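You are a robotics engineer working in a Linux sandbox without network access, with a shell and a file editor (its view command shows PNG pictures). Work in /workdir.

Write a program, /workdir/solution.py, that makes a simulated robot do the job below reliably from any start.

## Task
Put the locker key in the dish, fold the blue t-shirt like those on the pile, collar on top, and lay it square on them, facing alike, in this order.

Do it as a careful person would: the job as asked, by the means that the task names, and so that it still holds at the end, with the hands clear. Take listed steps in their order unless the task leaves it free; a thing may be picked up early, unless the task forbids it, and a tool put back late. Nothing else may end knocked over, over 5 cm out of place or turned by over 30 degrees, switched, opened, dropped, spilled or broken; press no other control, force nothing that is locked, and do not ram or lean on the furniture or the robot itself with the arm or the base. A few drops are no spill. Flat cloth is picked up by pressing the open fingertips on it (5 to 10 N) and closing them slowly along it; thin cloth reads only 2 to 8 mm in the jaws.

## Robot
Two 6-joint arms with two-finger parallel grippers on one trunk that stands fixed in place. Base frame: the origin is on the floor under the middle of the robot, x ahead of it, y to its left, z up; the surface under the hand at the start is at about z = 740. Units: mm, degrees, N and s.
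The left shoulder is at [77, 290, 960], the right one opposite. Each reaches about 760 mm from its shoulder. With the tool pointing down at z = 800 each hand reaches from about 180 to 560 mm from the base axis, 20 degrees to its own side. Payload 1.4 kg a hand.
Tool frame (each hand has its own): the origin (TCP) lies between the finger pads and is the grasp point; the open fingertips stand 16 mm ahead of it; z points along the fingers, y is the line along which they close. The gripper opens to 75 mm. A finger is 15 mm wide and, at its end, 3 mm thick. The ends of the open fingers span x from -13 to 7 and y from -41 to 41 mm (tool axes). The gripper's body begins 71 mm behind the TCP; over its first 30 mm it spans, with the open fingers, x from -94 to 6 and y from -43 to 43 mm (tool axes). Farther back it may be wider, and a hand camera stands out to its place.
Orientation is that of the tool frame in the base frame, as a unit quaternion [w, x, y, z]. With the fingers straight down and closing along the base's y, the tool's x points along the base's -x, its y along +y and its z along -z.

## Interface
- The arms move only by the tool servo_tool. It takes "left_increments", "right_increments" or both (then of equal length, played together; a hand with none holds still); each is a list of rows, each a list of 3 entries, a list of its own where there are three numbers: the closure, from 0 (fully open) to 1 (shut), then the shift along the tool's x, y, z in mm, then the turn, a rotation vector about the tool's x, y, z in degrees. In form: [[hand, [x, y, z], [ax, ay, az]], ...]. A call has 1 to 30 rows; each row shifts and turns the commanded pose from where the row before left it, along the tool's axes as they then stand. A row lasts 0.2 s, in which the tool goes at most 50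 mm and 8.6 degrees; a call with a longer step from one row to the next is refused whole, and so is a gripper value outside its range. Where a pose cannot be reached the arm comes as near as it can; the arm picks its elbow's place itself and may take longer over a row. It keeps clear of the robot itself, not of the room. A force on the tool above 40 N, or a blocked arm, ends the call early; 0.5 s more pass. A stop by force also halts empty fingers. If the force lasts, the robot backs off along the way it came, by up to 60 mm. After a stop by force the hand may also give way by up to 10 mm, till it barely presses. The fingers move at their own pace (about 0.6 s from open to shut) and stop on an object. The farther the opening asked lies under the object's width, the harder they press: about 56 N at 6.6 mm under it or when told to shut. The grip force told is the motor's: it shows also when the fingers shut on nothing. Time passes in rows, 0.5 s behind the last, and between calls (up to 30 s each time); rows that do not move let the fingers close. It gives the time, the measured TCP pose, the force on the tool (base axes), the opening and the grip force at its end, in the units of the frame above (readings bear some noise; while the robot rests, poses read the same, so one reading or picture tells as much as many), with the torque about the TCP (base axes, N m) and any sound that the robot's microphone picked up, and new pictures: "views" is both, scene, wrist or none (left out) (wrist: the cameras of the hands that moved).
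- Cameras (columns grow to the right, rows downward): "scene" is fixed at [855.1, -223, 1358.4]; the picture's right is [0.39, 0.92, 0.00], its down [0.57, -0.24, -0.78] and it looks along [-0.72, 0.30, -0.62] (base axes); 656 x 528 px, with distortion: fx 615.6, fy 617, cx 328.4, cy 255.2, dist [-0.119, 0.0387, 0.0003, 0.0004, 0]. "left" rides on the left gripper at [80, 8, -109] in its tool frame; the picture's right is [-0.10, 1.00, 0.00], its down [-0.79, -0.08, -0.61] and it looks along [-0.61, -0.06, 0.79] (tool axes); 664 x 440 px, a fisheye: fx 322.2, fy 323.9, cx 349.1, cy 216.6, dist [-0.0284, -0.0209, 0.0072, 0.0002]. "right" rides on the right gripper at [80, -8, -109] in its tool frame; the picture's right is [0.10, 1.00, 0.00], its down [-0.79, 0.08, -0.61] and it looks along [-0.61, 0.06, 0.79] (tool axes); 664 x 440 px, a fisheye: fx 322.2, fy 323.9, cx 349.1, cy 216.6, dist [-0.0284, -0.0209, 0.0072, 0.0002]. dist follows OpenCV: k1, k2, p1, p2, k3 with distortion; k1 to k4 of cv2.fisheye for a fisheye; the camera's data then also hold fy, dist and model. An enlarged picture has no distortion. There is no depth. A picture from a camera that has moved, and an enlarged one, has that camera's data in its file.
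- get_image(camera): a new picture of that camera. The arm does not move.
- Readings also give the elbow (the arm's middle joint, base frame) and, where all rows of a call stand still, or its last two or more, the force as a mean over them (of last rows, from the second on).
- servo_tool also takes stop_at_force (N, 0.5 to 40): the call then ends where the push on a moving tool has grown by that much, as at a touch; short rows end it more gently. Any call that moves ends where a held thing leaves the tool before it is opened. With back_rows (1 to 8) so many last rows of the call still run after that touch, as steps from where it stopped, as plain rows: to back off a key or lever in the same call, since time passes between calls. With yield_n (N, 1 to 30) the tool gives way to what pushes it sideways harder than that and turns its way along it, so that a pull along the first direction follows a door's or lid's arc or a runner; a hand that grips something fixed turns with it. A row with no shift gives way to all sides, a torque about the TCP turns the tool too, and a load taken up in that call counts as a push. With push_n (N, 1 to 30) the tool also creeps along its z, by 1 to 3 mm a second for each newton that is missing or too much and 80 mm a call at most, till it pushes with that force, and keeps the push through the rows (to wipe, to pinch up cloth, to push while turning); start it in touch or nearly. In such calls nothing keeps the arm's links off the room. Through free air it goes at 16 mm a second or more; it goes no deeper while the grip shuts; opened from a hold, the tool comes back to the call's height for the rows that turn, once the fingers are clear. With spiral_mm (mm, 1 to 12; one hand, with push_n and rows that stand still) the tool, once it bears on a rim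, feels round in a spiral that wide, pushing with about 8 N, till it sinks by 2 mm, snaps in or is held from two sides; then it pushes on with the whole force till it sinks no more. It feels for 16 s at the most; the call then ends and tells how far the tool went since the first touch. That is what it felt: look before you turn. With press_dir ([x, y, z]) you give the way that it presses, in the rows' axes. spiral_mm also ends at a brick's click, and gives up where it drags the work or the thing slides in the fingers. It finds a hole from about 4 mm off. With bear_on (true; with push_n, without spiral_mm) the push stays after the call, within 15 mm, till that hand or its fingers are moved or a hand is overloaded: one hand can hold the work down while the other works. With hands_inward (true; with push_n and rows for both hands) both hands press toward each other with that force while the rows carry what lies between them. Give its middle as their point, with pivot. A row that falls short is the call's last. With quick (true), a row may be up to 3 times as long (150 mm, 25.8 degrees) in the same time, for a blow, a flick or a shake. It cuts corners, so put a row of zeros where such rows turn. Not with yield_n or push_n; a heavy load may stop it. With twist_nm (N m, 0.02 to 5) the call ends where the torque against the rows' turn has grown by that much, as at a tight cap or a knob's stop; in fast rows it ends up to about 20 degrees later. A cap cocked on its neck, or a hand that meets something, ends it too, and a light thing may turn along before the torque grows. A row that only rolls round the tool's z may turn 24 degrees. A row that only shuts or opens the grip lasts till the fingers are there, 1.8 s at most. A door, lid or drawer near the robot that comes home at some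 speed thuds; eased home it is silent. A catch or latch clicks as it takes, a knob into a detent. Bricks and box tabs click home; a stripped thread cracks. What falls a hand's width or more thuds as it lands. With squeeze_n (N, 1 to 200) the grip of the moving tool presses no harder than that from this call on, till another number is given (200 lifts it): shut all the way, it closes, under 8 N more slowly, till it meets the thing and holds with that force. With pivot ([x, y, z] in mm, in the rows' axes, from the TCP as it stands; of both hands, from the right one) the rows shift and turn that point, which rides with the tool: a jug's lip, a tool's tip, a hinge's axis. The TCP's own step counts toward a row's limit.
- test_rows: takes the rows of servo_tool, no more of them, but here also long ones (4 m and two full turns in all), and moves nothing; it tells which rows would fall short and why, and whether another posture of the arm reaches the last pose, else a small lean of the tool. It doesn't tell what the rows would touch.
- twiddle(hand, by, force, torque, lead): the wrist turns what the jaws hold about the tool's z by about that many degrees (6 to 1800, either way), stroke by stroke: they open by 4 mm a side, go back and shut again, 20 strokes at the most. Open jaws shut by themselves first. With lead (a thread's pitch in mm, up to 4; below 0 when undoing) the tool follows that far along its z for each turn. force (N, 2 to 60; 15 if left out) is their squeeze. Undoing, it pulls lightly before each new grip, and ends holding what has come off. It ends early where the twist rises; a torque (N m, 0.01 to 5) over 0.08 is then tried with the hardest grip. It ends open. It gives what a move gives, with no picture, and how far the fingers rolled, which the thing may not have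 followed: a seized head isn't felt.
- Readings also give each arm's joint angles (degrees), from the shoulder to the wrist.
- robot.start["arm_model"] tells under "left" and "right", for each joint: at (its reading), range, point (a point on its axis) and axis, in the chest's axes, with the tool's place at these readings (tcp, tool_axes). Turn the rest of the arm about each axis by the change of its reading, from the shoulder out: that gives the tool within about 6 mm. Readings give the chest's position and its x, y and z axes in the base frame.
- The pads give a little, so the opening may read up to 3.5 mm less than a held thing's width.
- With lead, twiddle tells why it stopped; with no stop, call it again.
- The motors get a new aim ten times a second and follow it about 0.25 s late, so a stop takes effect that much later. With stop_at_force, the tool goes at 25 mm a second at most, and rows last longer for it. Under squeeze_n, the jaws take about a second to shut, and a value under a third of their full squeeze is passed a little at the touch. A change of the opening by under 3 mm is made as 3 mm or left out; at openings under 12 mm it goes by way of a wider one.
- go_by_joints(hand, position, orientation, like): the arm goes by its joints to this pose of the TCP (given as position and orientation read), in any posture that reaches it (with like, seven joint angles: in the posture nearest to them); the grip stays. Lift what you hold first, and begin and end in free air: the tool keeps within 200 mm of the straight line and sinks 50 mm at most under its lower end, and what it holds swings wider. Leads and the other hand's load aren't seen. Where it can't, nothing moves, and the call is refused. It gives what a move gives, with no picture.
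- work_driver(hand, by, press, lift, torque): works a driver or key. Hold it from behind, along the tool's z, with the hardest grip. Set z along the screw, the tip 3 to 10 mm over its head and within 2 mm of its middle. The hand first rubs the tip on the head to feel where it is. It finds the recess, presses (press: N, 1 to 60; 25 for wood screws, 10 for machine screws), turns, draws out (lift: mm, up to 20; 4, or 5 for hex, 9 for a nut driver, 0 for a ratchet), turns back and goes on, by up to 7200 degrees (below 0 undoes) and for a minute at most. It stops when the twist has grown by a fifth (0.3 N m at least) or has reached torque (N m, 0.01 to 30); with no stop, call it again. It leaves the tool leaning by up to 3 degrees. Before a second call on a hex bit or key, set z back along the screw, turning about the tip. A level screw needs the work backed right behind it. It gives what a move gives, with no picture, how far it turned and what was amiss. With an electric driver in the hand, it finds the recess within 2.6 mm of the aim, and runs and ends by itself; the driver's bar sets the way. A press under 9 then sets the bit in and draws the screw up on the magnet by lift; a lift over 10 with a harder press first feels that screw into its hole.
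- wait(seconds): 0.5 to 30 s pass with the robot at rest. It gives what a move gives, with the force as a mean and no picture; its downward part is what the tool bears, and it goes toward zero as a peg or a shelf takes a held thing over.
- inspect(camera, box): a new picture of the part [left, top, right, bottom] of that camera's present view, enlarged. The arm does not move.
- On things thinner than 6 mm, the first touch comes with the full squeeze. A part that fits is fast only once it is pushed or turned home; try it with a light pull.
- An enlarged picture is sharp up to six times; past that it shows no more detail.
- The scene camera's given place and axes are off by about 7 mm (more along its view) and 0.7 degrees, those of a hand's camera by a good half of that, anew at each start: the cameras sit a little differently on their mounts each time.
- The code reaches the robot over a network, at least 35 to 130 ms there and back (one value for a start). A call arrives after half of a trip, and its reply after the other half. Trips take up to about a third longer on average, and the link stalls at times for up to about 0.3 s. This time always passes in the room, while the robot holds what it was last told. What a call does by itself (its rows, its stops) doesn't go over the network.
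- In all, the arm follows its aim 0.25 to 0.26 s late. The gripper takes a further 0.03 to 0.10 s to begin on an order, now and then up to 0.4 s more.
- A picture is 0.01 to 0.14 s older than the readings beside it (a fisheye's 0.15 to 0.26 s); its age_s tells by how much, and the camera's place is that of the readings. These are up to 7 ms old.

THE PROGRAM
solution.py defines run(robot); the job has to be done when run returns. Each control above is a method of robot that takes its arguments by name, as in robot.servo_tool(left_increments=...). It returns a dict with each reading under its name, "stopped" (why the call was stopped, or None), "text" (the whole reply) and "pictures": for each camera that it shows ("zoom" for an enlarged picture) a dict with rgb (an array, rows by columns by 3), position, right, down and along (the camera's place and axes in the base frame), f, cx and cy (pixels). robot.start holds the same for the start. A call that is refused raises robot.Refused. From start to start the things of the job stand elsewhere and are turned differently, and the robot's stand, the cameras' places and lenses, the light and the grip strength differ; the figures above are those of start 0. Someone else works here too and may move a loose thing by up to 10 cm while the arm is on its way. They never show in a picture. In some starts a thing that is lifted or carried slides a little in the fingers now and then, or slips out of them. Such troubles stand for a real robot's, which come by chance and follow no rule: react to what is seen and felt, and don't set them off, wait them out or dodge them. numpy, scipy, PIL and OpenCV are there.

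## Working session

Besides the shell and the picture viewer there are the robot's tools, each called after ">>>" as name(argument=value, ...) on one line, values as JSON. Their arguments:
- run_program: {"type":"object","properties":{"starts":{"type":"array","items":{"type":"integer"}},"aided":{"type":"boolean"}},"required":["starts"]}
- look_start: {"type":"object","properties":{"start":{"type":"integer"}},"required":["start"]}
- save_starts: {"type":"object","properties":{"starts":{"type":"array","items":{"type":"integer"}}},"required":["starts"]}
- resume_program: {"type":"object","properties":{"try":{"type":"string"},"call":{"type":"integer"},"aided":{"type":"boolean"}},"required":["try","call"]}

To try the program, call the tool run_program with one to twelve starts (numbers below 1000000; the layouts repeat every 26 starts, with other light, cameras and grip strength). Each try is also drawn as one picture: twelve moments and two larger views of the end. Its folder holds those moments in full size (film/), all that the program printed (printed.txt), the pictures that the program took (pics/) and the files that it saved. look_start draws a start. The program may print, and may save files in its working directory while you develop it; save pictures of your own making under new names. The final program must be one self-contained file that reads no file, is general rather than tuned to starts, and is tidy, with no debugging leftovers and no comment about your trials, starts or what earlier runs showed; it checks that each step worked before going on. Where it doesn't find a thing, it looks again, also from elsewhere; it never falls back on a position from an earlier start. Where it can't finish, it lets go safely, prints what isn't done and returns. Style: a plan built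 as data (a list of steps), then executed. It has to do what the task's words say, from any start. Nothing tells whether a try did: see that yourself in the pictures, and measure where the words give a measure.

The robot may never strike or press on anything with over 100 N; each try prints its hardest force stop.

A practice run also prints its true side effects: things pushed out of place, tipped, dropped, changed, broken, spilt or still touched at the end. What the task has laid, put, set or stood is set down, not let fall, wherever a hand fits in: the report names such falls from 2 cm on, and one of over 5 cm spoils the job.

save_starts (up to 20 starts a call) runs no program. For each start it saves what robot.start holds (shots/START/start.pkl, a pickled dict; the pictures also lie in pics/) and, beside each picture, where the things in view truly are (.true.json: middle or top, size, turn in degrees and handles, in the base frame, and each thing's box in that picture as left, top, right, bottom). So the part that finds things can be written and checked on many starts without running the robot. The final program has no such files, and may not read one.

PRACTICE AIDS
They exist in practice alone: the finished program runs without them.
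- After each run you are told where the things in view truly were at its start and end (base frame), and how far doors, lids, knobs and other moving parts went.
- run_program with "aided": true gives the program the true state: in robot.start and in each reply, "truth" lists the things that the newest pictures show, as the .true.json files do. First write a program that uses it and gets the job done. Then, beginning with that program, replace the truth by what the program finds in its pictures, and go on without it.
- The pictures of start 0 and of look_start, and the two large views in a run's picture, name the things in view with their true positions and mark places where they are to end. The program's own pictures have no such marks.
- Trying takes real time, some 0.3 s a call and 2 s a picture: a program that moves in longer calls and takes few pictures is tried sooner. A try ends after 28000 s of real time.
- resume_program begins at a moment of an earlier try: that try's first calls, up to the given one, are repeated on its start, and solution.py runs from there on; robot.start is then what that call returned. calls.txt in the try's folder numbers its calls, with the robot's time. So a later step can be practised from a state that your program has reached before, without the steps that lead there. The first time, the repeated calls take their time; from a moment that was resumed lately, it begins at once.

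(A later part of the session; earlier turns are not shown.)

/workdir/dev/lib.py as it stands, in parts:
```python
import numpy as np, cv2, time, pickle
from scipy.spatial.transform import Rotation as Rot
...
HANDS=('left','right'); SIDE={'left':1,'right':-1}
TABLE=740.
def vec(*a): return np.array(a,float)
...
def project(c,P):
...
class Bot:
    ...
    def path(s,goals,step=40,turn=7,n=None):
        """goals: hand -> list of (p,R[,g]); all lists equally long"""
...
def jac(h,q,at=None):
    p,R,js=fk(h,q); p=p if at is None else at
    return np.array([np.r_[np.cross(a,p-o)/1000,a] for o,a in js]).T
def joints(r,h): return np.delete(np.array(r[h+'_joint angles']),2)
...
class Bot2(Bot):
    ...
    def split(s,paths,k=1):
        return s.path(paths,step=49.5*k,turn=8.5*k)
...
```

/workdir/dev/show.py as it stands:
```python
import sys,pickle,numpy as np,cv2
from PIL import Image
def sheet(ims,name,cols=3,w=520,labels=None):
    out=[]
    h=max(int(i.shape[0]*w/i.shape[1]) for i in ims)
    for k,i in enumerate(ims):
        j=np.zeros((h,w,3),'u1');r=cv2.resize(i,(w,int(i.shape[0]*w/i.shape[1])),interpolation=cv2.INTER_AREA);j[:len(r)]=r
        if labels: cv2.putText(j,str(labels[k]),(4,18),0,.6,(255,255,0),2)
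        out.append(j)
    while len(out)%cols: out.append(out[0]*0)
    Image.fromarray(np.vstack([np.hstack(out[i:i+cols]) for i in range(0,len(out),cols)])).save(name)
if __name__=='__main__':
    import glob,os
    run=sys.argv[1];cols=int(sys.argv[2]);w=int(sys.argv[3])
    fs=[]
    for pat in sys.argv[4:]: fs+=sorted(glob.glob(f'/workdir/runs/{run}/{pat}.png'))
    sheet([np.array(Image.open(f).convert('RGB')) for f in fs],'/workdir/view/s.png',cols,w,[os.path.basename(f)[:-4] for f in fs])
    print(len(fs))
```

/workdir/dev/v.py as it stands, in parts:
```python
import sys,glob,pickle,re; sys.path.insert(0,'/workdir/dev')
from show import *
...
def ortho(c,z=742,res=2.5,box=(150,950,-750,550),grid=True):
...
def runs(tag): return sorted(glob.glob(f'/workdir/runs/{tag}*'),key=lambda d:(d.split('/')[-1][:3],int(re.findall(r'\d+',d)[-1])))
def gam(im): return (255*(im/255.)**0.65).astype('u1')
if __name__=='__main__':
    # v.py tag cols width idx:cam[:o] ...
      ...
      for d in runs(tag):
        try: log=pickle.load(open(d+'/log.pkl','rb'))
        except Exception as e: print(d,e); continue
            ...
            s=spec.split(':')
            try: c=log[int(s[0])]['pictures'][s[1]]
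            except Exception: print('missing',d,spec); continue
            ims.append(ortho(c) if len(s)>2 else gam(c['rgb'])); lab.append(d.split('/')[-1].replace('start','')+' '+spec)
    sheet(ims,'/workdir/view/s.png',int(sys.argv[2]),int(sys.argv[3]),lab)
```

>>> run_program(starts=[3,29,55,81,107,133,159,185,211,237,263,289], aided=true)

```text
start 3: the program ran to its end; ended at 32 s after 11 calls; force stops 0; side effects: none; picture: runs/012_start3/film.png
truly, at the start (base frame, mm): locker key middle [339.0, -194.0, 748.0], turned 101.0 degrees; dish top [479.0, 390.0, 744.0], turned -88.0 degrees; blue t-shirt middle [467.0, 16.0, 755.0], its own corners (two of the hem, then the upper outer ends) [[648.0, 304.0, 742.0], [287.0, 276.0, 742.0], [372.0, 12.0, 741.0], [561.0, 31.0, 741.0]], the middle of its top edge [453.0, -71.0, 772.0], 39% lying open; dish middle [479.0, 390.0, 752.0], turned -88.0 degrees
truly, at the end (base frame, mm): locker key middle [339.0, -194.0, 748.0], turned 101.0 degrees; dish top [479.0, 390.0, 744.0], turned -88.0 degrees; blue t-shirt middle [433.0, 50.0, 752.0], its own corners (two of the hem, then the upper outer ends) [[274.0, 279.0, 744.0], [294.0, -151.0, 760.0], [558.0, -179.0, 755.0], [525.0, 264.0, 754.0]], the middle of its top edge [526.0, 70.0, 742.0], 44% lying open

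start 29: the program ran to its end; ended at 32 s after 11 calls; force stops 0; side effects: none; picture: runs/012_start29/film.png
truly, at the start (base frame, mm): locker key middle [339.0, -194.0, 748.0], turned 101.0 degrees; dish top [479.0, 390.0, 744.0], turned -88.0 degrees; blue t-shirt middle [467.0, 16.0, 755.0], its own corners (two of the hem, then the upper outer ends) [[648.0, 304.0, 742.0], [287.0, 276.0, 742.0], [372.0, 12.0, 741.0], [561.0, 31.0, 741.0]], the middle of its top edge [453.0, -71.0, 772.0], 39% lying open; dish middle [479.0, 390.0, 752.0], turned -88.0 degrees; folded blue t-shirt middle [542.0, -453.0, 769.0], turned -78.0 degrees; folded blue t-shirt middle [558.0, -452.0, 749.0], turned -80.0 degrees
truly, at the end (base frame, mm): locker key middle [339.0, -194.0, 748.0], turned 101.0 degrees; dish top [479.0, 390.0, 744.0], turned -88.0 degrees; blue t-shirt middle [437.0, 48.0, 752.0], its own corners (two of the hem, then the upper outer ends) [[261.0, 275.0, 742.0], [297.0, -162.0, 760.0], [519.0, -233.0, 752.0], [539.0, 262.0, 753.0]], the middle of its top edge [536.0, 64.0, 742.0], 44% lying open

start 55: the program ran to its end; ended at 31 s after 11 calls; force stops 0; side effects: none; picture: runs/012_start55/film.png
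truly, at the start (base frame, mm): locker key middle [339.0, -194.0, 748.0], turned 101.0 degrees; dish top [479.0, 390.0, 744.0], turned -88.0 degrees; blue t-shirt middle [467.0, 16.0, 755.0], its own corners (two of the hem, then the upper outer ends) [[648.0, 304.0, 742.0], [287.0, 276.0, 742.0], [372.0, 12.0, 741.0], [561.0, 31.0, 741.0]], the middle of its top edge [453.0, -71.0, 772.0], 39% lying open; dish middle [479.0, 390.0, 752.0], turned -88.0 degrees
truly, at the end (base frame, mm): locker key middle [339.0, -194.0, 748.0], turned 101.0 degrees; dish top [479.0, 390.0, 744.0], turned -88.0 degrees; blue t-shirt middle [454.0, 53.0, 751.0], its own corners (two of the hem, then the upper outer ends) [[274.0, 270.0, 753.0], [303.0, -152.0, 759.0], [598.0, -203.0, 755.0], [577.0, 257.0, 751.0]], the middle of its top edge [553.0, 78.0, 742.0], 47% lying open

start 81: the program ran to its end; ended at 32 s after 11 calls; force stops 0; side effects: none; picture: runs/012_start81/film.png
truly, at the start (base frame, mm): locker key middle [339.0, -194.0, 748.0], turned 101.0 degrees; dish top [479.0, 390.0, 744.0], turned -88.0 degrees; blue t-shirt middle [467.0, 16.0, 755.0], its own corners (two of the hem, then the upper outer ends) [[648.0, 304.0, 742.0], [287.0, 276.0, 742.0], [372.0, 12.0, 741.0], [561.0, 31.0, 741.0]], the middle of its top edge [453.0, -71.0, 772.0], 39% lying open; dish middle [479.0, 390.0, 752.0], turned -88.0 degrees
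truly, at the end (base frame, mm): locker key middle [339.0, -194.0, 748.0], turned 101.0 degrees; dish top [479.0, 390.0, 744.0], turned -88.0 degrees; blue t-shirt middle [456.0, 48.0, 750.0], its own corners (two of the hem, then the upper outer ends) [[274.0, 274.0, 752.0], [305.0, -168.0, 765.0], [600.0, -207.0, 751.0], [580.0, 285.0, 752.0]], the middle of its top edge [549.0, 73.0, 742.0], 49% lying open

start 107: the program ran to its end; ended at 31 s after 11 calls; force stops 0; side effects: none; picture: runs/012_start107/film.png
truly, at the start (base frame, mm): locker key middle [339.0, -194.0, 748.0], turned 101.0 degrees; dish top [479.0, 390.0, 744.0], turned -88.0 degrees; blue t-shirt middle [467.0, 16.0, 755.0], its own corners (two of the hem, then the upper outer ends) [[648.0, 304.0, 742.0], [287.0, 276.0, 742.0], [372.0, 12.0, 741.0], [561.0, 31.0, 741.0]], the middle of its top edge [453.0, -71.0, 772.0], 39% lying open
truly, at the end (base frame, mm): locker key middle [339.0, -194.0, 748.0], turned 99.0 degrees; dish top [479.0, 390.0, 744.0], turned -88.0 degrees; blue t-shirt middle [462.0, 52.0, 751.0], its own corners (two of the hem, then the upper outer ends) [[272.0, 275.0, 748.0], [311.0, -154.0, 761.0], [608.0, -189.0, 761.0], [594.0, 244.0, 750.0]], the middle of its top edge [551.0, 82.0, 742.0], 48% lying open

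start 133: the program ran to its end; ended at 31 s after 11 calls; force stops 0; side effects: none; picture: runs/012_start133/film.png
truly, at the start (base frame, mm): locker key middle [339.0, -194.0, 748.0], turned 101.0 degrees; dish top [479.0, 390.0, 744.0], turned -88.0 degrees; blue t-shirt middle [467.0, 16.0, 755.0], its own corners (two of the hem, then the upper outer ends) [[648.0, 304.0, 742.0], [287.0, 276.0, 742.0], [372.0, 12.0, 741.0], [561.0, 31.0, 741.0]], the middle of its top edge [453.0, -71.0, 772.0], 39% lying open; dish middle [479.0, 390.0, 752.0], turned -88.0 degrees
truly, at the end (base frame, mm): locker key middle [339.0, -194.0, 748.0], turned 100.0 degrees; dish top [479.0, 390.0, 744.0], turned -88.0 degrees; blue t-shirt middle [454.0, 53.0, 750.0], its own corners (two of the hem, then the upper outer ends) [[266.0, 265.0, 752.0], [302.0, -159.0, 762.0], [587.0, -178.0, 766.0], [575.0, 278.0, 749.0]], the middle of its top edge [562.0, 72.0, 742.0], 49% lying open

start 159: the program ran to its end; ended at 33 s after 12 calls; force stops 0; side effects: none; picture: runs/012_start159/film.png
truly, at the start (base frame, mm): locker key middle [339.0, -194.0, 748.0], turned 101.0 degrees; dish top [479.0, 390.0, 744.0], turned -88.0 degrees; blue t-shirt middle [467.0, 16.0, 755.0], its own corners (two of the hem, then the upper outer ends) [[648.0, 304.0, 742.0], [287.0, 276.0, 742.0], [372.0, 12.0, 741.0], [561.0, 31.0, 741.0]], the middle of its top edge [453.0, -71.0, 772.0], 39% lying open; dish middle [479.0, 390.0, 752.0], turned -88.0 degrees
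truly, at the end (base frame, mm): locker key middle [339.0, -194.0, 748.0], turned 101.0 degrees; dish top [479.0, 390.0, 744.0], turned -88.0 degrees; blue t-shirt middle [439.0, 50.0, 750.0], its own corners (two of the hem, then the upper outer ends) [[287.0, 264.0, 742.0], [302.0, -150.0, 760.0], [554.0, -187.0, 756.0], [535.0, 262.0, 749.0]], the middle of its top edge [523.0, 64.0, 742.0], 42% lying open

start 185: the program ran to its end; ended at 33 s after 12 calls; force stops 0; side effects: none; picture: runs/012_start185/film.png
truly, at the start (base frame, mm): locker key middle [339.0, -194.0, 748.0], turned 101.0 degrees; dish top [479.0, 390.0, 744.0], turned -88.0 degrees; blue t-shirt middle [467.0, 16.0, 755.0], its own corners (two of the hem, then the upper outer ends) [[648.0, 304.0, 742.0], [287.0, 276.0, 742.0], [372.0, 12.0, 741.0], [561.0, 31.0, 741.0]], the middle of its top edge [453.0, -71.0, 772.0], 39% lying open; dish middle [479.0, 390.0, 752.0], turned -88.0 degrees
truly, at the end (base frame, mm): locker key middle [339.0, -194.0, 748.0], turned 101.0 degrees; dish top [479.0, 390.0, 744.0], turned -88.0 degrees; blue t-shirt middle [431.0, 44.0, 749.0], its own corners (two of the hem, then the upper outer ends) [[279.0, 276.0, 742.0], [306.0, -147.0, 765.0], [550.0, -188.0, 751.0], [529.0, 294.0, 752.0]], the middle of its top edge [543.0, 50.0, 742.0], 44% lying open

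start 211: the program ran to its end; ended at 33 s after 12 calls; force stops 0; side effects: none; picture: runs/012_start211/film.png
truly, at the start (base frame, mm): locker key middle [339.0, -194.0, 748.0], turned 101.0 degrees; dish top [479.0, 390.0, 744.0], turned -88.0 degrees; blue t-shirt middle [467.0, 16.0, 755.0], its own corners (two of the hem, then the upper outer ends) [[648.0, 304.0, 742.0], [287.0, 276.0, 742.0], [372.0, 12.0, 741.0], [561.0, 31.0, 741.0]], the middle of its top edge [453.0, -71.0, 772.0], 39% lying open; dish middle [479.0, 390.0, 752.0], turned -88.0 degrees
truly, at the end (base frame, mm): locker key middle [339.0, -194.0, 748.0], turned 101.0 degrees; dish top [479.0, 390.0, 744.0], turned -88.0 degrees; blue t-shirt middle [466.0, 51.0, 749.0], its own corners (two of the hem, then the upper outer ends) [[284.0, 267.0, 742.0], [308.0, -155.0, 767.0], [603.0, -202.0, 756.0], [582.0, 285.0, 750.0]], the middle of its top edge [536.0, 76.0, 742.0], 46% lying open

start 237: the program ran to its end; ended at 33 s after 12 calls; force stops 0; side effects: none; picture: runs/012_start237/film.png
truly, at the start (base frame, mm): locker key middle [339.0, -194.0, 748.0], turned 101.0 degrees; dish top [479.0, 390.0, 744.0], turned -88.0 degrees; blue t-shirt middle [467.0, 16.0, 755.0], its own corners (two of the hem, then the upper outer ends) [[648.0, 304.0, 742.0], [287.0, 276.0, 742.0], [372.0, 12.0, 741.0], [561.0, 31.0, 741.0]], the middle of its top edge [453.0, -71.0, 772.0], 39% lying open; dish middle [479.0, 390.0, 752.0], turned -88.0 degrees
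truly, at the end (base frame, mm): locker key middle [339.0, -194.0, 748.0], turned 101.0 degrees; dish top [479.0, 390.0, 744.0], turned -88.0 degrees; blue t-shirt middle [462.0, 48.0, 749.0], its own corners (two of the hem, then the upper outer ends) [[279.0, 287.0, 742.0], [289.0, -149.0, 761.0], [598.0, -210.0, 751.0], [589.0, 274.0, 751.0]], the middle of its top edge [546.0, 72.0, 742.0], 50% lying open

start 263: the program ran to its end; ended at 32 s after 11 calls; force stops 0; side effects: none; picture: runs/012_start263/film.png
truly, at the start (base frame, mm): locker key middle [339.0, -194.0, 748.0], turned 101.0 degrees; dish top [479.0, 390.0, 744.0], turned -88.0 degrees; blue t-shirt middle [467.0, 16.0, 755.0], its own corners (two of the hem, then the upper outer ends) [[648.0, 304.0, 742.0], [287.0, 276.0, 742.0], [372.0, 12.0, 741.0], [561.0, 31.0, 741.0]], the middle of its top edge [453.0, -71.0, 772.0], 39% lying open; dish middle [479.0, 390.0, 752.0], turned -88.0 degrees
truly, at the end (base frame, mm): locker key middle [339.0, -194.0, 748.0], turned 101.0 degrees; dish top [479.0, 390.0, 744.0], turned -88.0 degrees; blue t-shirt middle [474.0, 53.0, 749.0], its own corners (two of the hem, then the upper outer ends) [[282.0, 279.0, 748.0], [299.0, -154.0, 758.0], [618.0, -175.0, 748.0], [604.0, 263.0, 756.0]], the middle of its top edge [538.0, 82.0, 742.0], 48% lying open

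start 289: the program ran to its end; ended at 33 s after 11 calls; force stops 0; side effects: none; picture: runs/012_start289/film.png
truly, at the start (base frame, mm): locker key middle [339.0, -194.0, 748.0], turned 101.0 degrees; dish top [479.0, 390.0, 744.0], turned -88.0 degrees; blue t-shirt middle [467.0, 16.0, 755.0], its own corners (two of the hem, then the upper outer ends) [[648.0, 304.0, 742.0], [287.0, 276.0, 742.0], [372.0, 12.0, 741.0], [561.0, 31.0, 741.0]], the middle of its top edge [453.0, -71.0, 772.0], 39% lying open; folded blue t-shirt middle [542.0, -453.0, 769.0], turned -78.0 degrees; folded blue t-shirt middle [558.0, -452.0, 749.0], turned -80.0 degrees; dish middle [479.0, 390.0, 752.0], turned -88.0 degrees
truly, at the end (base frame, mm): locker key middle [339.0, -194.0, 748.0], turned 101.0 degrees; dish top [479.0, 390.0, 744.0], turned -88.0 degrees; blue t-shirt middle [466.0, 47.0, 748.0], its own corners (two of the hem, then the upper outer ends) [[277.0, 283.0, 742.0], [305.0, -152.0, 766.0], [603.0, -201.0, 757.0], [600.0, 270.0, 749.0]], the middle of its top edge [545.0, 71.0, 742.0], 50% lying open
```

```bash
cd /workdir; cat > dev/mos.py <<'E'
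import sys; sys.path.insert(0,'/workdir/dev')
from v import *
FM={}
def fmask(c):
    g=cv2.GaussianBlur(c['rgb'],(0,0),1.5).astype('f4'); m=np.zeros(g.shape[:2],'u1')
    cv2.fillPoly(m,[np.array([[258,172],[276,172],[282,325],[430,325],[422,168],[442,168],[575,325],[520,440],[180,440],[135,325]])],1)
    return m
def mosaic(r,box=(150,850,-420,480),res=1.6,z=745):
    xs=np.arange(box[1],box[0],-res);ys=np.arange(box[3],box[2],-res);XX,YY=np.meshgrid(xs,ys,indexing='ij')
    out=[]
    for h in HANDS:
        c=r['pictures'][h];u,v,ok=project(c,np.dstack([XX,YY,np.full_like(XX,z)]));u[~ok]=-9
        out.append(cv2.remap(c['rgb'],u.astype('f4'),v.astype('f4'),cv2.INTER_LINEAR))
    return out
if __name__=='__main__':
    ims=[];lab=[]
    box=eval(sys.argv[5]) if len(sys.argv)>5 else (200,800,-380,420)
    for tag in sys.argv[1].split(','):
      for d in runs(tag):
        try: r=pickle.load(open(d+'/log.pkl','rb'))[int(sys.argv[4].split(':')[0])]
        except Exception as e: print(d,e); continue
        for h in sys.argv[4].split(':')[1:]:
            im=ortho(r['pictures'][h],745,1.5,box); g=im.mean(2); im=np.clip(im*(235/np.percentile(g,85))*1.15,0,255).astype('u1')
            ims.append(im); lab.append(d.split('/')[-1].replace('start','')+h[0])
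    sheet(ims,'/workdir/view/s.png',int(sys.argv[2]),int(sys.argv[3]),lab)
E
python3 dev/mos.py 012 4 420 -1:right
```

```text
(no output)
```

View /workdir/view/s.png

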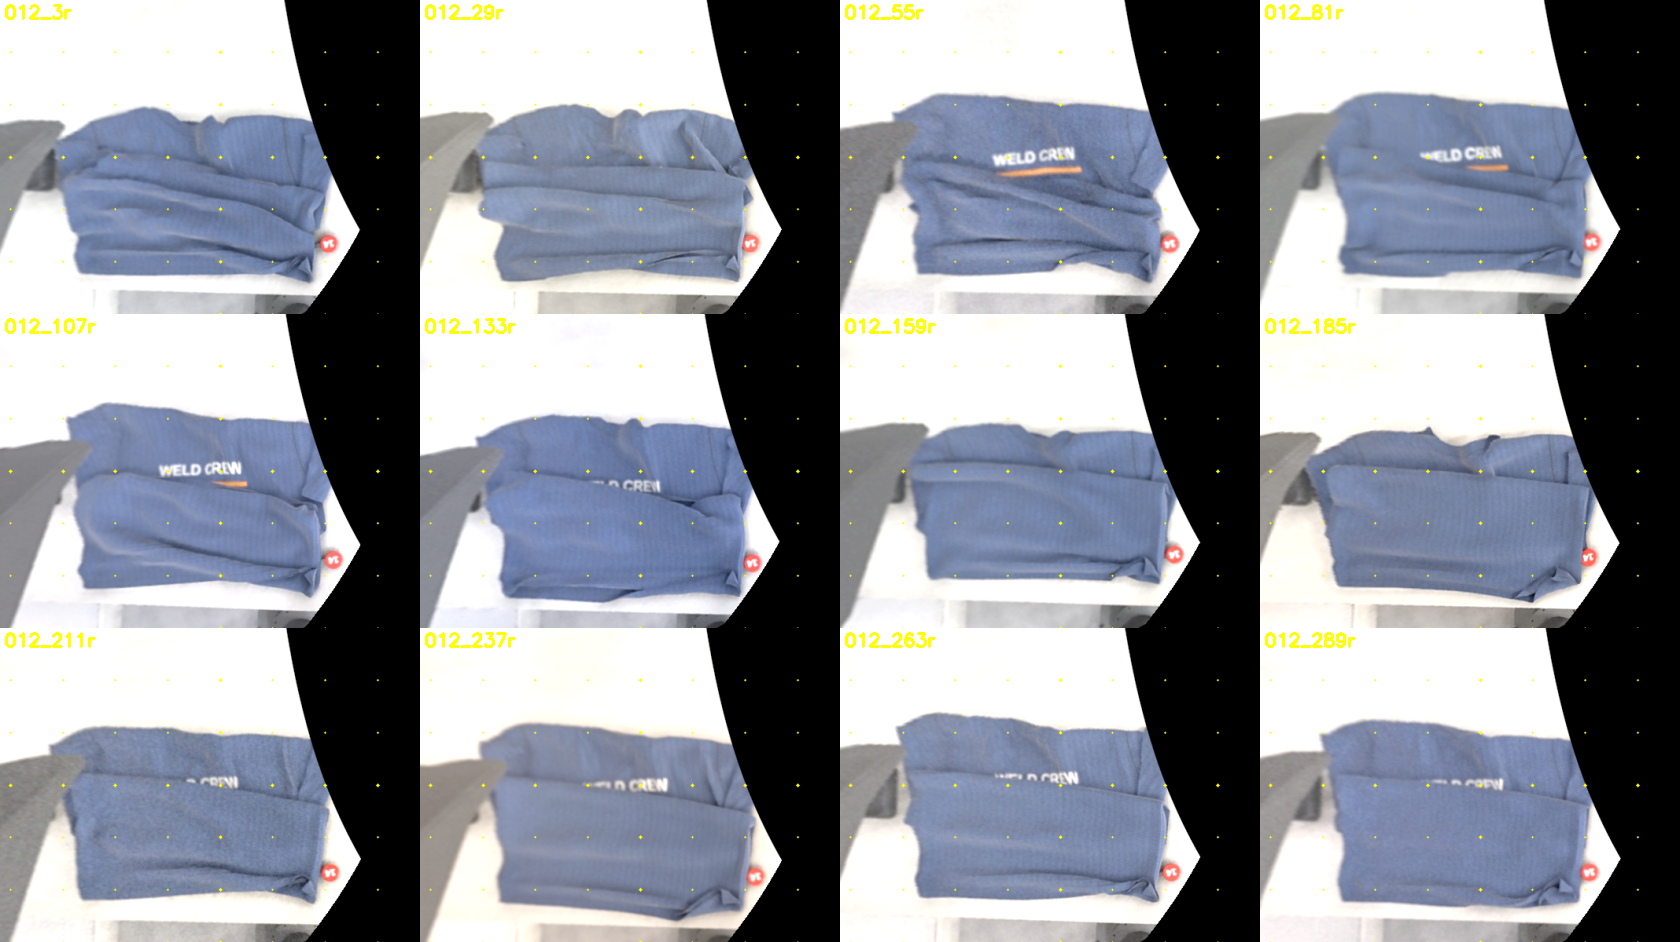

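```bash
cd /workdir; for s in 3 29 55 81 107 133; do grep -a "^#7" runs/012_start$s/dbg.txt | cut -c1-220;  grep -a "^{" runs/012_start$s/dbg.txt | sed -n 1p | sed 's/.*own_corners/own/' ; done; python3 dev/v.py 012_start55,012_start159,012_start185,012_start81 3 560 7:scene -1:scene -1:right
```

```text
#7 t=20.5  (12.7s) | l [ 554.7  254.1 1396.3] e[  6.4  -4.4 -16.1] 2.6 F[ 2.7 -1.8  3.2] g2.4 | r [ 550.9 -176.7 1401.9] e[  2.3   3.6 -10.5] 2.2 F[-2.3  0.8 -4.2] g2.7  
own': [[563.0, 262.0, 1378.0], [556.0, -160.0, 1420.0], [574.0, -184.0, 857.0], [619.0, 254.0, 897.0]], 'lies_open': 0.09, 'neck': [561.0, 83.0, 772.0]}
#7 t=20.7  (10.7s) | l [ 555.1  264.8 1396.3] e[  6.8  -5.9 -16.1] 3.3 F[-0.4 -0.8 -1.6] g3.6 | r [ 552.3 -187.5 1399.4] e[  3.7   5.  -13. ] 2.5 F[-1.8  0.6 -2.5] g2.6  
own': [[573.0, 272.0, 1380.0], [557.0, -171.0, 1417.0], [562.0, -194.0, 855.0], [621.0, 265.0, 894.0]], 'lies_open': 0.09, 'neck': [567.0, 84.0, 772.0]}
#7 t=19.8  (12.9s) | l [ 369.8  257.8 1406.1] e[ 1.7 -1.3 -8.9] 2.2 F[ 0.2 -1.1 -3.7] g2.5 | r [ 371.6 -182.4 1407.5] e[ 2.8 -0.6 -7.5] 1.7 F[-1.1  1.3 -2.7] g2.5  
own': [[369.0, 251.0, 1379.0], [377.0, -162.0, 1420.0], [373.0, -180.0, 861.0], [425.0, 271.0, 908.0]], 'lies_open': 0.1, 'neck': [364.0, 92.0, 780.0]}
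#7 t=20.0  (11.0s) | l [ 371.5  268.1 1408.1] e[ 3.4 -3.  -6.9] 2.4 F[ 0.3  0.  -0.7] g2.2 | r [ 372.2 -193.1 1406.7] e[ 3.5  0.8 -8.3] 2.0 F[0.9 2.3 3.1] g2.5  
own': [[383.0, 273.0, 1387.0], [376.0, -174.0, 1420.0], [378.0, -180.0, 861.0], [413.0, 291.0, 904.0]], 'lies_open': 0.09, 'neck': [374.0, 88.0, 776.0]}
#7 t=20.2  (11.6s) | l [ 318.9  258.9 1405.8] e[ 0.8 -0.5 -9.2] 2.1 F[ 0.2 -2.5  0.3] g2.4 | r [ 320.5 -184.2 1409.5] e[ 1.4 -1.7 -5.5] 1.5 F[0.1 0.4 2.8] g2.4  
own': [[315.0, 261.0, 1385.0], [323.0, -166.0, 1425.0], [307.0, -201.0, 866.0], [352.0, 266.0, 902.0]], 'lies_open': 0.11, 'neck': [297.0, 87.0, 778.0]}
#7 t=20.0  (11.5s) | l [ 318.7  269.4 1405. ] e[  0.6  -1.9 -10. ] 2.5 F[-0.4 -2.8 -3.6] g2.3 | r [ 320.8 -191.  1405.1] e[ 1.9  3.5 -9.9] 2.1 F[-0.2  2.7 -1. ] g2.6  
own': [[319.0, 273.0, 1383.0], [323.0, -172.0, 1420.0], [332.0, -170.0, 861.0], [347.0, 300.0, 903.0]], 'lies_open': 0.09, 'neck': [316.0, 90.0, 775.0]}
```

View /workdir/view/s.png

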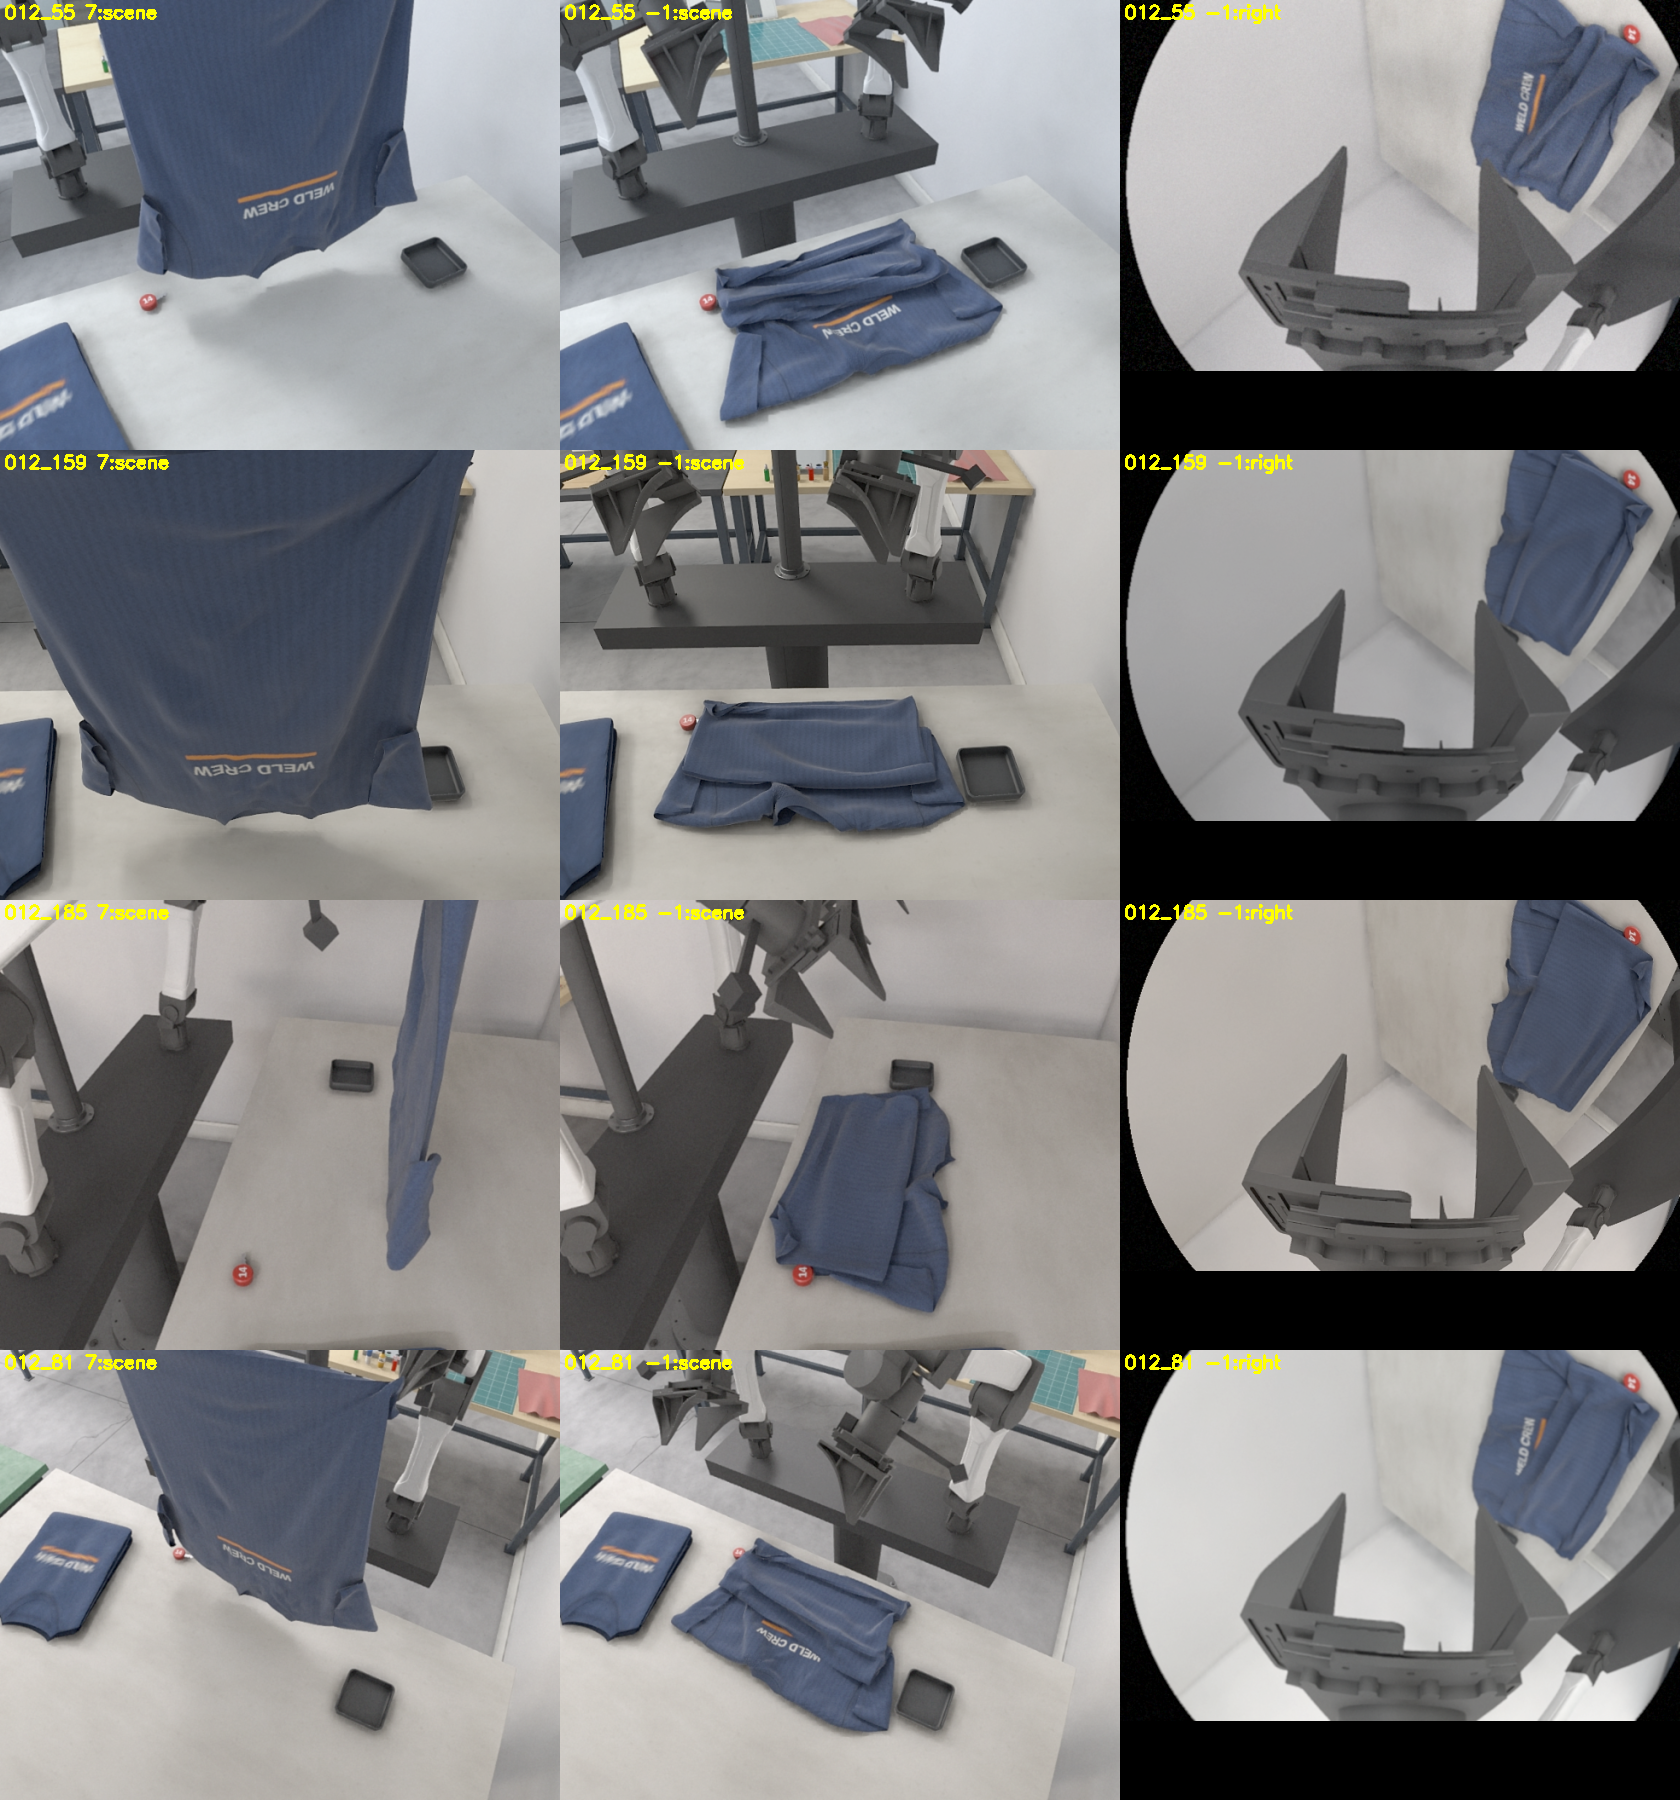

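```bash
cd /workdir; cat > dev/cal.py <<'E'
# ---- cameras
FINGERS=np.array([[250,160],[284,160],[292,315],[420,315],[414,156],[450,156],[590,320],[530,440],[170,440],[120,320]])
class View:
    """one picture; a wrist picture's pose follows from the arm's joints and their offsets"""
    def __init__(s,reply,name):
        c=reply['pictures'][name]; s.name=name; s.c=c; s.rgb=c['rgb']
        s.R0=np.c_[c['right'],c['down'],c['along']]; s.C0=np.array(c['position'],float)
        s.free=np.ones(s.rgb.shape[:2],'u1')
        if name!='scene':
            s.q=joints(reply,name); s.J=jac(name,s.q,s.C0); s.gap=reply[name+'_finger_gap']
            cv2.fillPoly(s.free,[FINGERS],0)
            if s.gap<70: cv2.rectangle(s.free,(250,156),(450,440),0,-1)
        else: s.J=np.diag([1e-3*57.3]*3+[1.]*3)
        s.place(np.zeros(6))
    def place(s,off):
        d=s.J@np.radians(off); s.C=s.C0+1000*d[:3]; s.R=Rot.from_rotvec(d[3:]).as_matrix()@s.R0; return s
    def pixel(s,P):
        return project(dict(s.c,position=s.C,right=s.R[:,0],down=s.R[:,1],along=s.R[:,2]),P)
    def rays(s,uv):
        c=s.c; Km=np.array([[c['f'],0,c['cx']],[0,c['fy'],c['cy']],[0,0,1.]]); uv=np.asarray(uv,float).reshape(-1,1,2)
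        n=(cv2.fisheye if c.get('model')=='fisheye' else cv2).undistortPoints(uv,Km,np.array(c['dist'],float))[:,0]
        n=np.c_[n,np.ones(len(n))]; return n/np.linalg.norm(n,axis=1,keepdims=True)
    def ground(s,uv,z=TABLE):
        d=s.rays(uv)@s.R.T; return s.C+d*((z-s.C[2])/d[:,2])[:,None]
    def maps(s,box,res,z):
        xs=np.arange(box[1],box[0],-res);ys=np.arange(box[3],box[2],-res);XX,YY=np.meshgrid(xs,ys,indexing='ij')
        u,v,ok=s.pixel(np.dstack([XX,YY,np.full_like(XX,z)])); u[~ok]=-9
        return u.astype('f4'),v.astype('f4')
    def top(s,box,res,z=TABLE):
        u,v=s.maps(box,res,z)
        return cv2.remap(s.rgb,u,v,cv2.INTER_LINEAR),cv2.remap(s.free,u,v,cv2.INTER_NEAREST)>0
def features(w):
    u,v=w.maps((150,1050,-800,750),1.5,750.)
    g=(255*(w.rgb.mean(2)/255)**.6).astype('u1')
    im=cv2.remap(g,u,v,cv2.INTER_LINEAR); m=cv2.erode(cv2.remap(w.free,u,v,cv2.INTER_NEAREST),np.ones((13,13)))
    k,d=cv2.SIFT_create(1500,contrastThreshold=0.008).detectAndCompute(im,m)
    if len(k)<8: return None
    p=np.array([q.pt for q in k],'f4'); at=lambda a:cv2.remap(a,p[:,:1],p[:,1:],cv2.INTER_LINEAR)[:,0]
    bare=at(cv2.erode(im,np.ones((25,25))))>.8*np.percentile(im[m>0],80)
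    return p,d,w.rays(np.c_[at(u),at(v)]),bare
PRIOR={'left':vec(.5,.6,.6,2.5,2.5,2.5),'right':vec(.5,.6,.6,2.5,2.5,2.5),'scene':vec(6,6,6,.5,.5,.5)}
PLAY=vec(.1,.1,.1,.5,.4,1.)
def calibrate(views):
    fs=[features(w) for w in views]; ia,ib,ra,rb,bare=[],[],[],[],[]
    for a,b in itertools.combinations(range(len(views)),2):
        if fs[a] is None or fs[b] is None or np.linalg.norm(views[a].C-views[b].C)<20: continue
        ms=[m for m,n in cv2.BFMatcher().knnMatch(fs[a][1],fs[b][1],k=2) if m.distance<.8*n.distance]
        i,j=np.array([(m.queryIdx,m.trainIdx) for m in ms],int).reshape(-1,2).T
        near=np.linalg.norm(fs[a][0][i]-fs[b][0][j],axis=1)<80; i,j=i[near],j[near]
        if len(i)<8: continue
        A,inl=cv2.estimateAffine2D(fs[a][0][i],fs[b][0][j],ransacReprojThreshold=16.)
        if A is None or inl.sum()<8: continue
        i,j=i[inl[:,0]>0][:150],j[inl[:,0]>0][:150]
        ia+=[a]*len(i); ib+=[b]*len(i); ra+=list(fs[a][2][i]); rb+=list(fs[b][2][j]); bare+=list(fs[a][3][i]&fs[b][3][j])
    ia,ib,ra,rb,bare=map(np.array,(ia,ib,ra,rb,bare)); names=list(PRIOR); n=len(views)
    band=np.where(bare[:,None],[TABLE,TABLE],[TABLE,TABLE+65])
    def offsets(x):
        x=x.reshape(-1,6); return {k:x[i]*PRIOR[k] for i,k in enumerate(names)},x[3:]*PLAY
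    def errors(x):
        off,play=offsets(x)
        for w,p in zip(views,play): w.place(off[w.name]+p*(w.name!='scene'))
        R,C=np.array([w.R for w in views]),np.array([w.C for w in views])
        a=np.einsum('nij,nj->ni',R[ia],ra); b=np.einsum('nij,nj->ni',R[ib],rb)
        ta=(C[ia,2,None]-band)/np.maximum(-a[:,2:],.05); d=C[ib]-C[ia]; ab=(a*b).sum(1)
        t=np.clip(((d*a).sum(1)-ab*(d*b).sum(1))/np.maximum(1-ab*ab,1e-6),ta[:,1],ta[:,0])
        w=a*t[:,None]-d
        return (w/np.linalg.norm(w,axis=1,keepdims=True)-b)*320
    x=np.zeros(6*(3+n))
    for soft in (30,20,10,5,3,2,1.5,1.5):
        e=errors(x); wt=1/(1+(e*e).sum(1,keepdims=True)/soft**2)/max(1.5,soft/4)
        J=np.array([((errors(x+1e-3*d)-e)*wt).ravel()*1e3 for d in np.eye(len(x))]).T
        x=x-np.linalg.solve(J.T@J+np.eye(len(x)),J.T@(e*wt).ravel()+x)
    e=np.linalg.norm(errors(x),axis=1)
    return offsets(x)[0],(len(e),int(bare.sum()),round(float(np.median(e)),2),int((e[bare]<2).sum()))
E
sed -i 's/^import numpy as np, cv2, time, pickle/import numpy as np, cv2, time, pickle, itertools/' dev/lib.py
cat > dev/t.py <<'E'
import sys; sys.path.insert(0,'/workdir/dev')
from v import *
exec(open('/workdir/dev/cal.py').read())
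def knob(w):
    r,g,b=np.moveaxis(w.rgb.astype(float),2,0); m=((r>1.9*g)&(r>1.9*b)&(r>50)&(g<1.3*b+8)).astype('u1')*w.free
    m=cv2.morphologyEx(m,cv2.MORPH_CLOSE,np.ones((5,5)))
    for c in sorted(cv2.findContours(m,0,1)[0],key=cv2.contourArea)[::-1]:
        if cv2.contourArea(c)<40: break
        p=w.ground(cv2.convexHull(c)[:,0],750); ctr=(p.max(0)+p.min(0))/2
        if 200<ctr[0]<500 and -400<ctr[1]<0: return ctr[:2]
for run in ('006_start3','006_start22'):
  log=pickle.load(open(f'runs/{run}/log.pkl','rb'))
  k=[t for t in log[0]['truth'] if t['name']=='locker key'][0]; print(k)
  for idx in ([0,1,4,10,13,15,19,21],[0,1,10],[0,4,19]):
    t=time.time(); vs=[View(log[i],h) for i in idx for h in log[i]['pictures']]
    off,info=calibrate(vs); print(idx,off,info,round(time.time()-t,1))
    out=[]
    for i in (0,1,10,12,18,19,20,21,22):
      for h in log[i]['pictures']:
        p=knob(View(log[i],h).place(off[h]))
        if p is not None: out.append(f"{h[0]}{i}:{(p-k['centre'][:2]).round().astype(int)}")
    print('   ',*out)
E
python3 dev/t.py
```

```text
{'name': 'locker key', 'centre': [339.0, -194.0, 748.0], 'size': [58.0, 34.0, 17.0], 'yaw': 101.0, 'tilt': 0, 'foot_top_z': [740.0, 757.0]}
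[0, 1, 4, 10, 13, 15, 19, 21] {'left': array([-0.4, -0.4, -0. ,  1.7, -0.9,  2. ]), 'right': array([ 0.8, -1.2, -0.3,  0.4, -1.2, -1.1]), 'scene': array([-0.6,  9.8,  4. , -0.1,  1.1,  1.5])} (3968, 22, 0.44, 6) 4.2
    r0:[  8 -16] l0:[  1 -25] r1:[  3 -10] l1:[  6 -21] r10:[  4 -12] l10:[  3 -25] r12:[ 3 -7] l12:[  4 -22] r18:[ 4 -6] l18:[  3 -16] r19:[  2 -10] r20:[ 3 -5] l20:[ -9 -21] r21:[ 0 -2] r22:[ 6 -5] l22:[ 18 -21]
[0, 1, 10] {'left': array([ 0.3,  0.4,  0. , -0.1, -0.2,  1.7]), 'right': array([ 0.5, -0.6, -0.3, -0.5, -1.5, -0.7]), 'scene': array([ 1.2,  0.6,  1.9, -0. ,  0.4,  0.9])} (1053, 4, 0.38, 2) 1.5
    r0:[  7 -12] l0:[  4 -13] r1:[ 9 -9] l1:[ 8 -3] r10:[ 7 -8] l10:[  7 -23] r12:[ 9 -6] l12:[ 7 -3] r18:[ 8 -6] l18:[0 5] r19:[  8 -10] r20:[ 8 -5] l20:[-8  1] r21:[ 5 -2] r22:[11 -5] l22:[18 -1]
[0, 4, 19] {'left': array([ 0.1, -0.1, -0.2,  0.3, -0.3,  1.3]), 'right': array([ 0.4, -0.5,  0. , -0.8, -1.2, -0.6]), 'scene': array([-0. , -1.3,  0.6, -0.1,  0.2,  0.8])} (625, 2, 0.41, 0) 1.3
    r0:[  8 -14] l0:[  4 -18] r1:[  9 -12] l1:[ 7 -8] r10:[  7 -10] l10:[  8 -27] r12:[ 9 -9] l12:[ 6 -8] r18:[ 7 -9] l18:[ 0 -2] r19:[  7 -13] r20:[ 8 -8] l20:[-9 -5] r21:[ 5 -5] r22:[10 -8] l22:[17 -7]
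{'name': 'locker key', 'centre': [291.0, -192.0, 748.0], 'size': [58.0, 34.0, 17.0], 'yaw': 66.0, 'tilt': 0, 'foot_top_z': [740.0, 757.0]}
[0, 1, 4, 10, 13, 15, 19, 21] {'left': array([-0.9, -1.8, -0.6,  4.9, -1. , -1. ]), 'right': array([-0.7, -1.2,  0.2,  5.3, -1.4, -2.1]), 'scene': array([-10.2,  -2.3,  -4.9,  -0.4,   1.2,  -0. ])} (3467, 13, 0.48, 3) 4.5
    s0:[-30 -14] r0:[-24 -18] l0:[-33 -18] r1:[-26 -16] l1:[-23 -13] r10:[-28  -8] l10:[-30 -24] r12:[-28 -14] l12:[-19  -9] r18:[-32  -8] l18:[-34 -25] r19:[-19 -22] r20:[-31 -10] l20:[-48 -24] r21:[-33  -9] r22:[-26  -8] l22:[-16 -24]
[0, 1, 10] {'left': array([-0.6, -1.6, -0.6,  4.1, -0.5, -0.6]), 'right': array([-0.4, -0.5, -0. ,  4.8, -1.2, -1.4]), 'scene': array([-9. , -3. , -2. , -0.3,  0.8, -0.2])} (906, 5, 0.53, 0) 1.4
    s0:[-24 -13] r0:[-23 -13] l0:[-27 -10] r1:[-21 -16] l1:[-16  -3] r10:[-25  -5] l10:[-24 -21] r12:[-23 -13] l12:[-13   1] r18:[-28  -9] l18:[-30 -11] r19:[-14 -22] r20:[-27 -10] l20:[-41 -10] r21:[-28  -9] r22:[-22  -8] l22:[-10 -12]
[0, 4, 19] {'left': array([-0.2, -0.8, -0.4,  3.3, -0.4, -0.5]), 'right': array([-0.4, -0.1,  0.1,  3.9, -1.3, -2.1]), 'scene': array([-6.9, -1.6, -2.2, -0.3,  0.6, -0.1])} (492, 3, 0.37, 0) 1.4
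    s0:[-16 -11] r0:[-19 -10] l0:[-27  -6] r1:[-17 -18] l1:[-16   3] r10:[-21  -4] l10:[-25 -18] r12:[-19 -15] l12:[-12   7] r18:[-27 -10] l18:[-31  -2] r19:[-12 -23] r20:[-24 -12] l20:[-41  -3] r21:[-25 -11] r22:[-19 -10] l22:[-11  -5]
```

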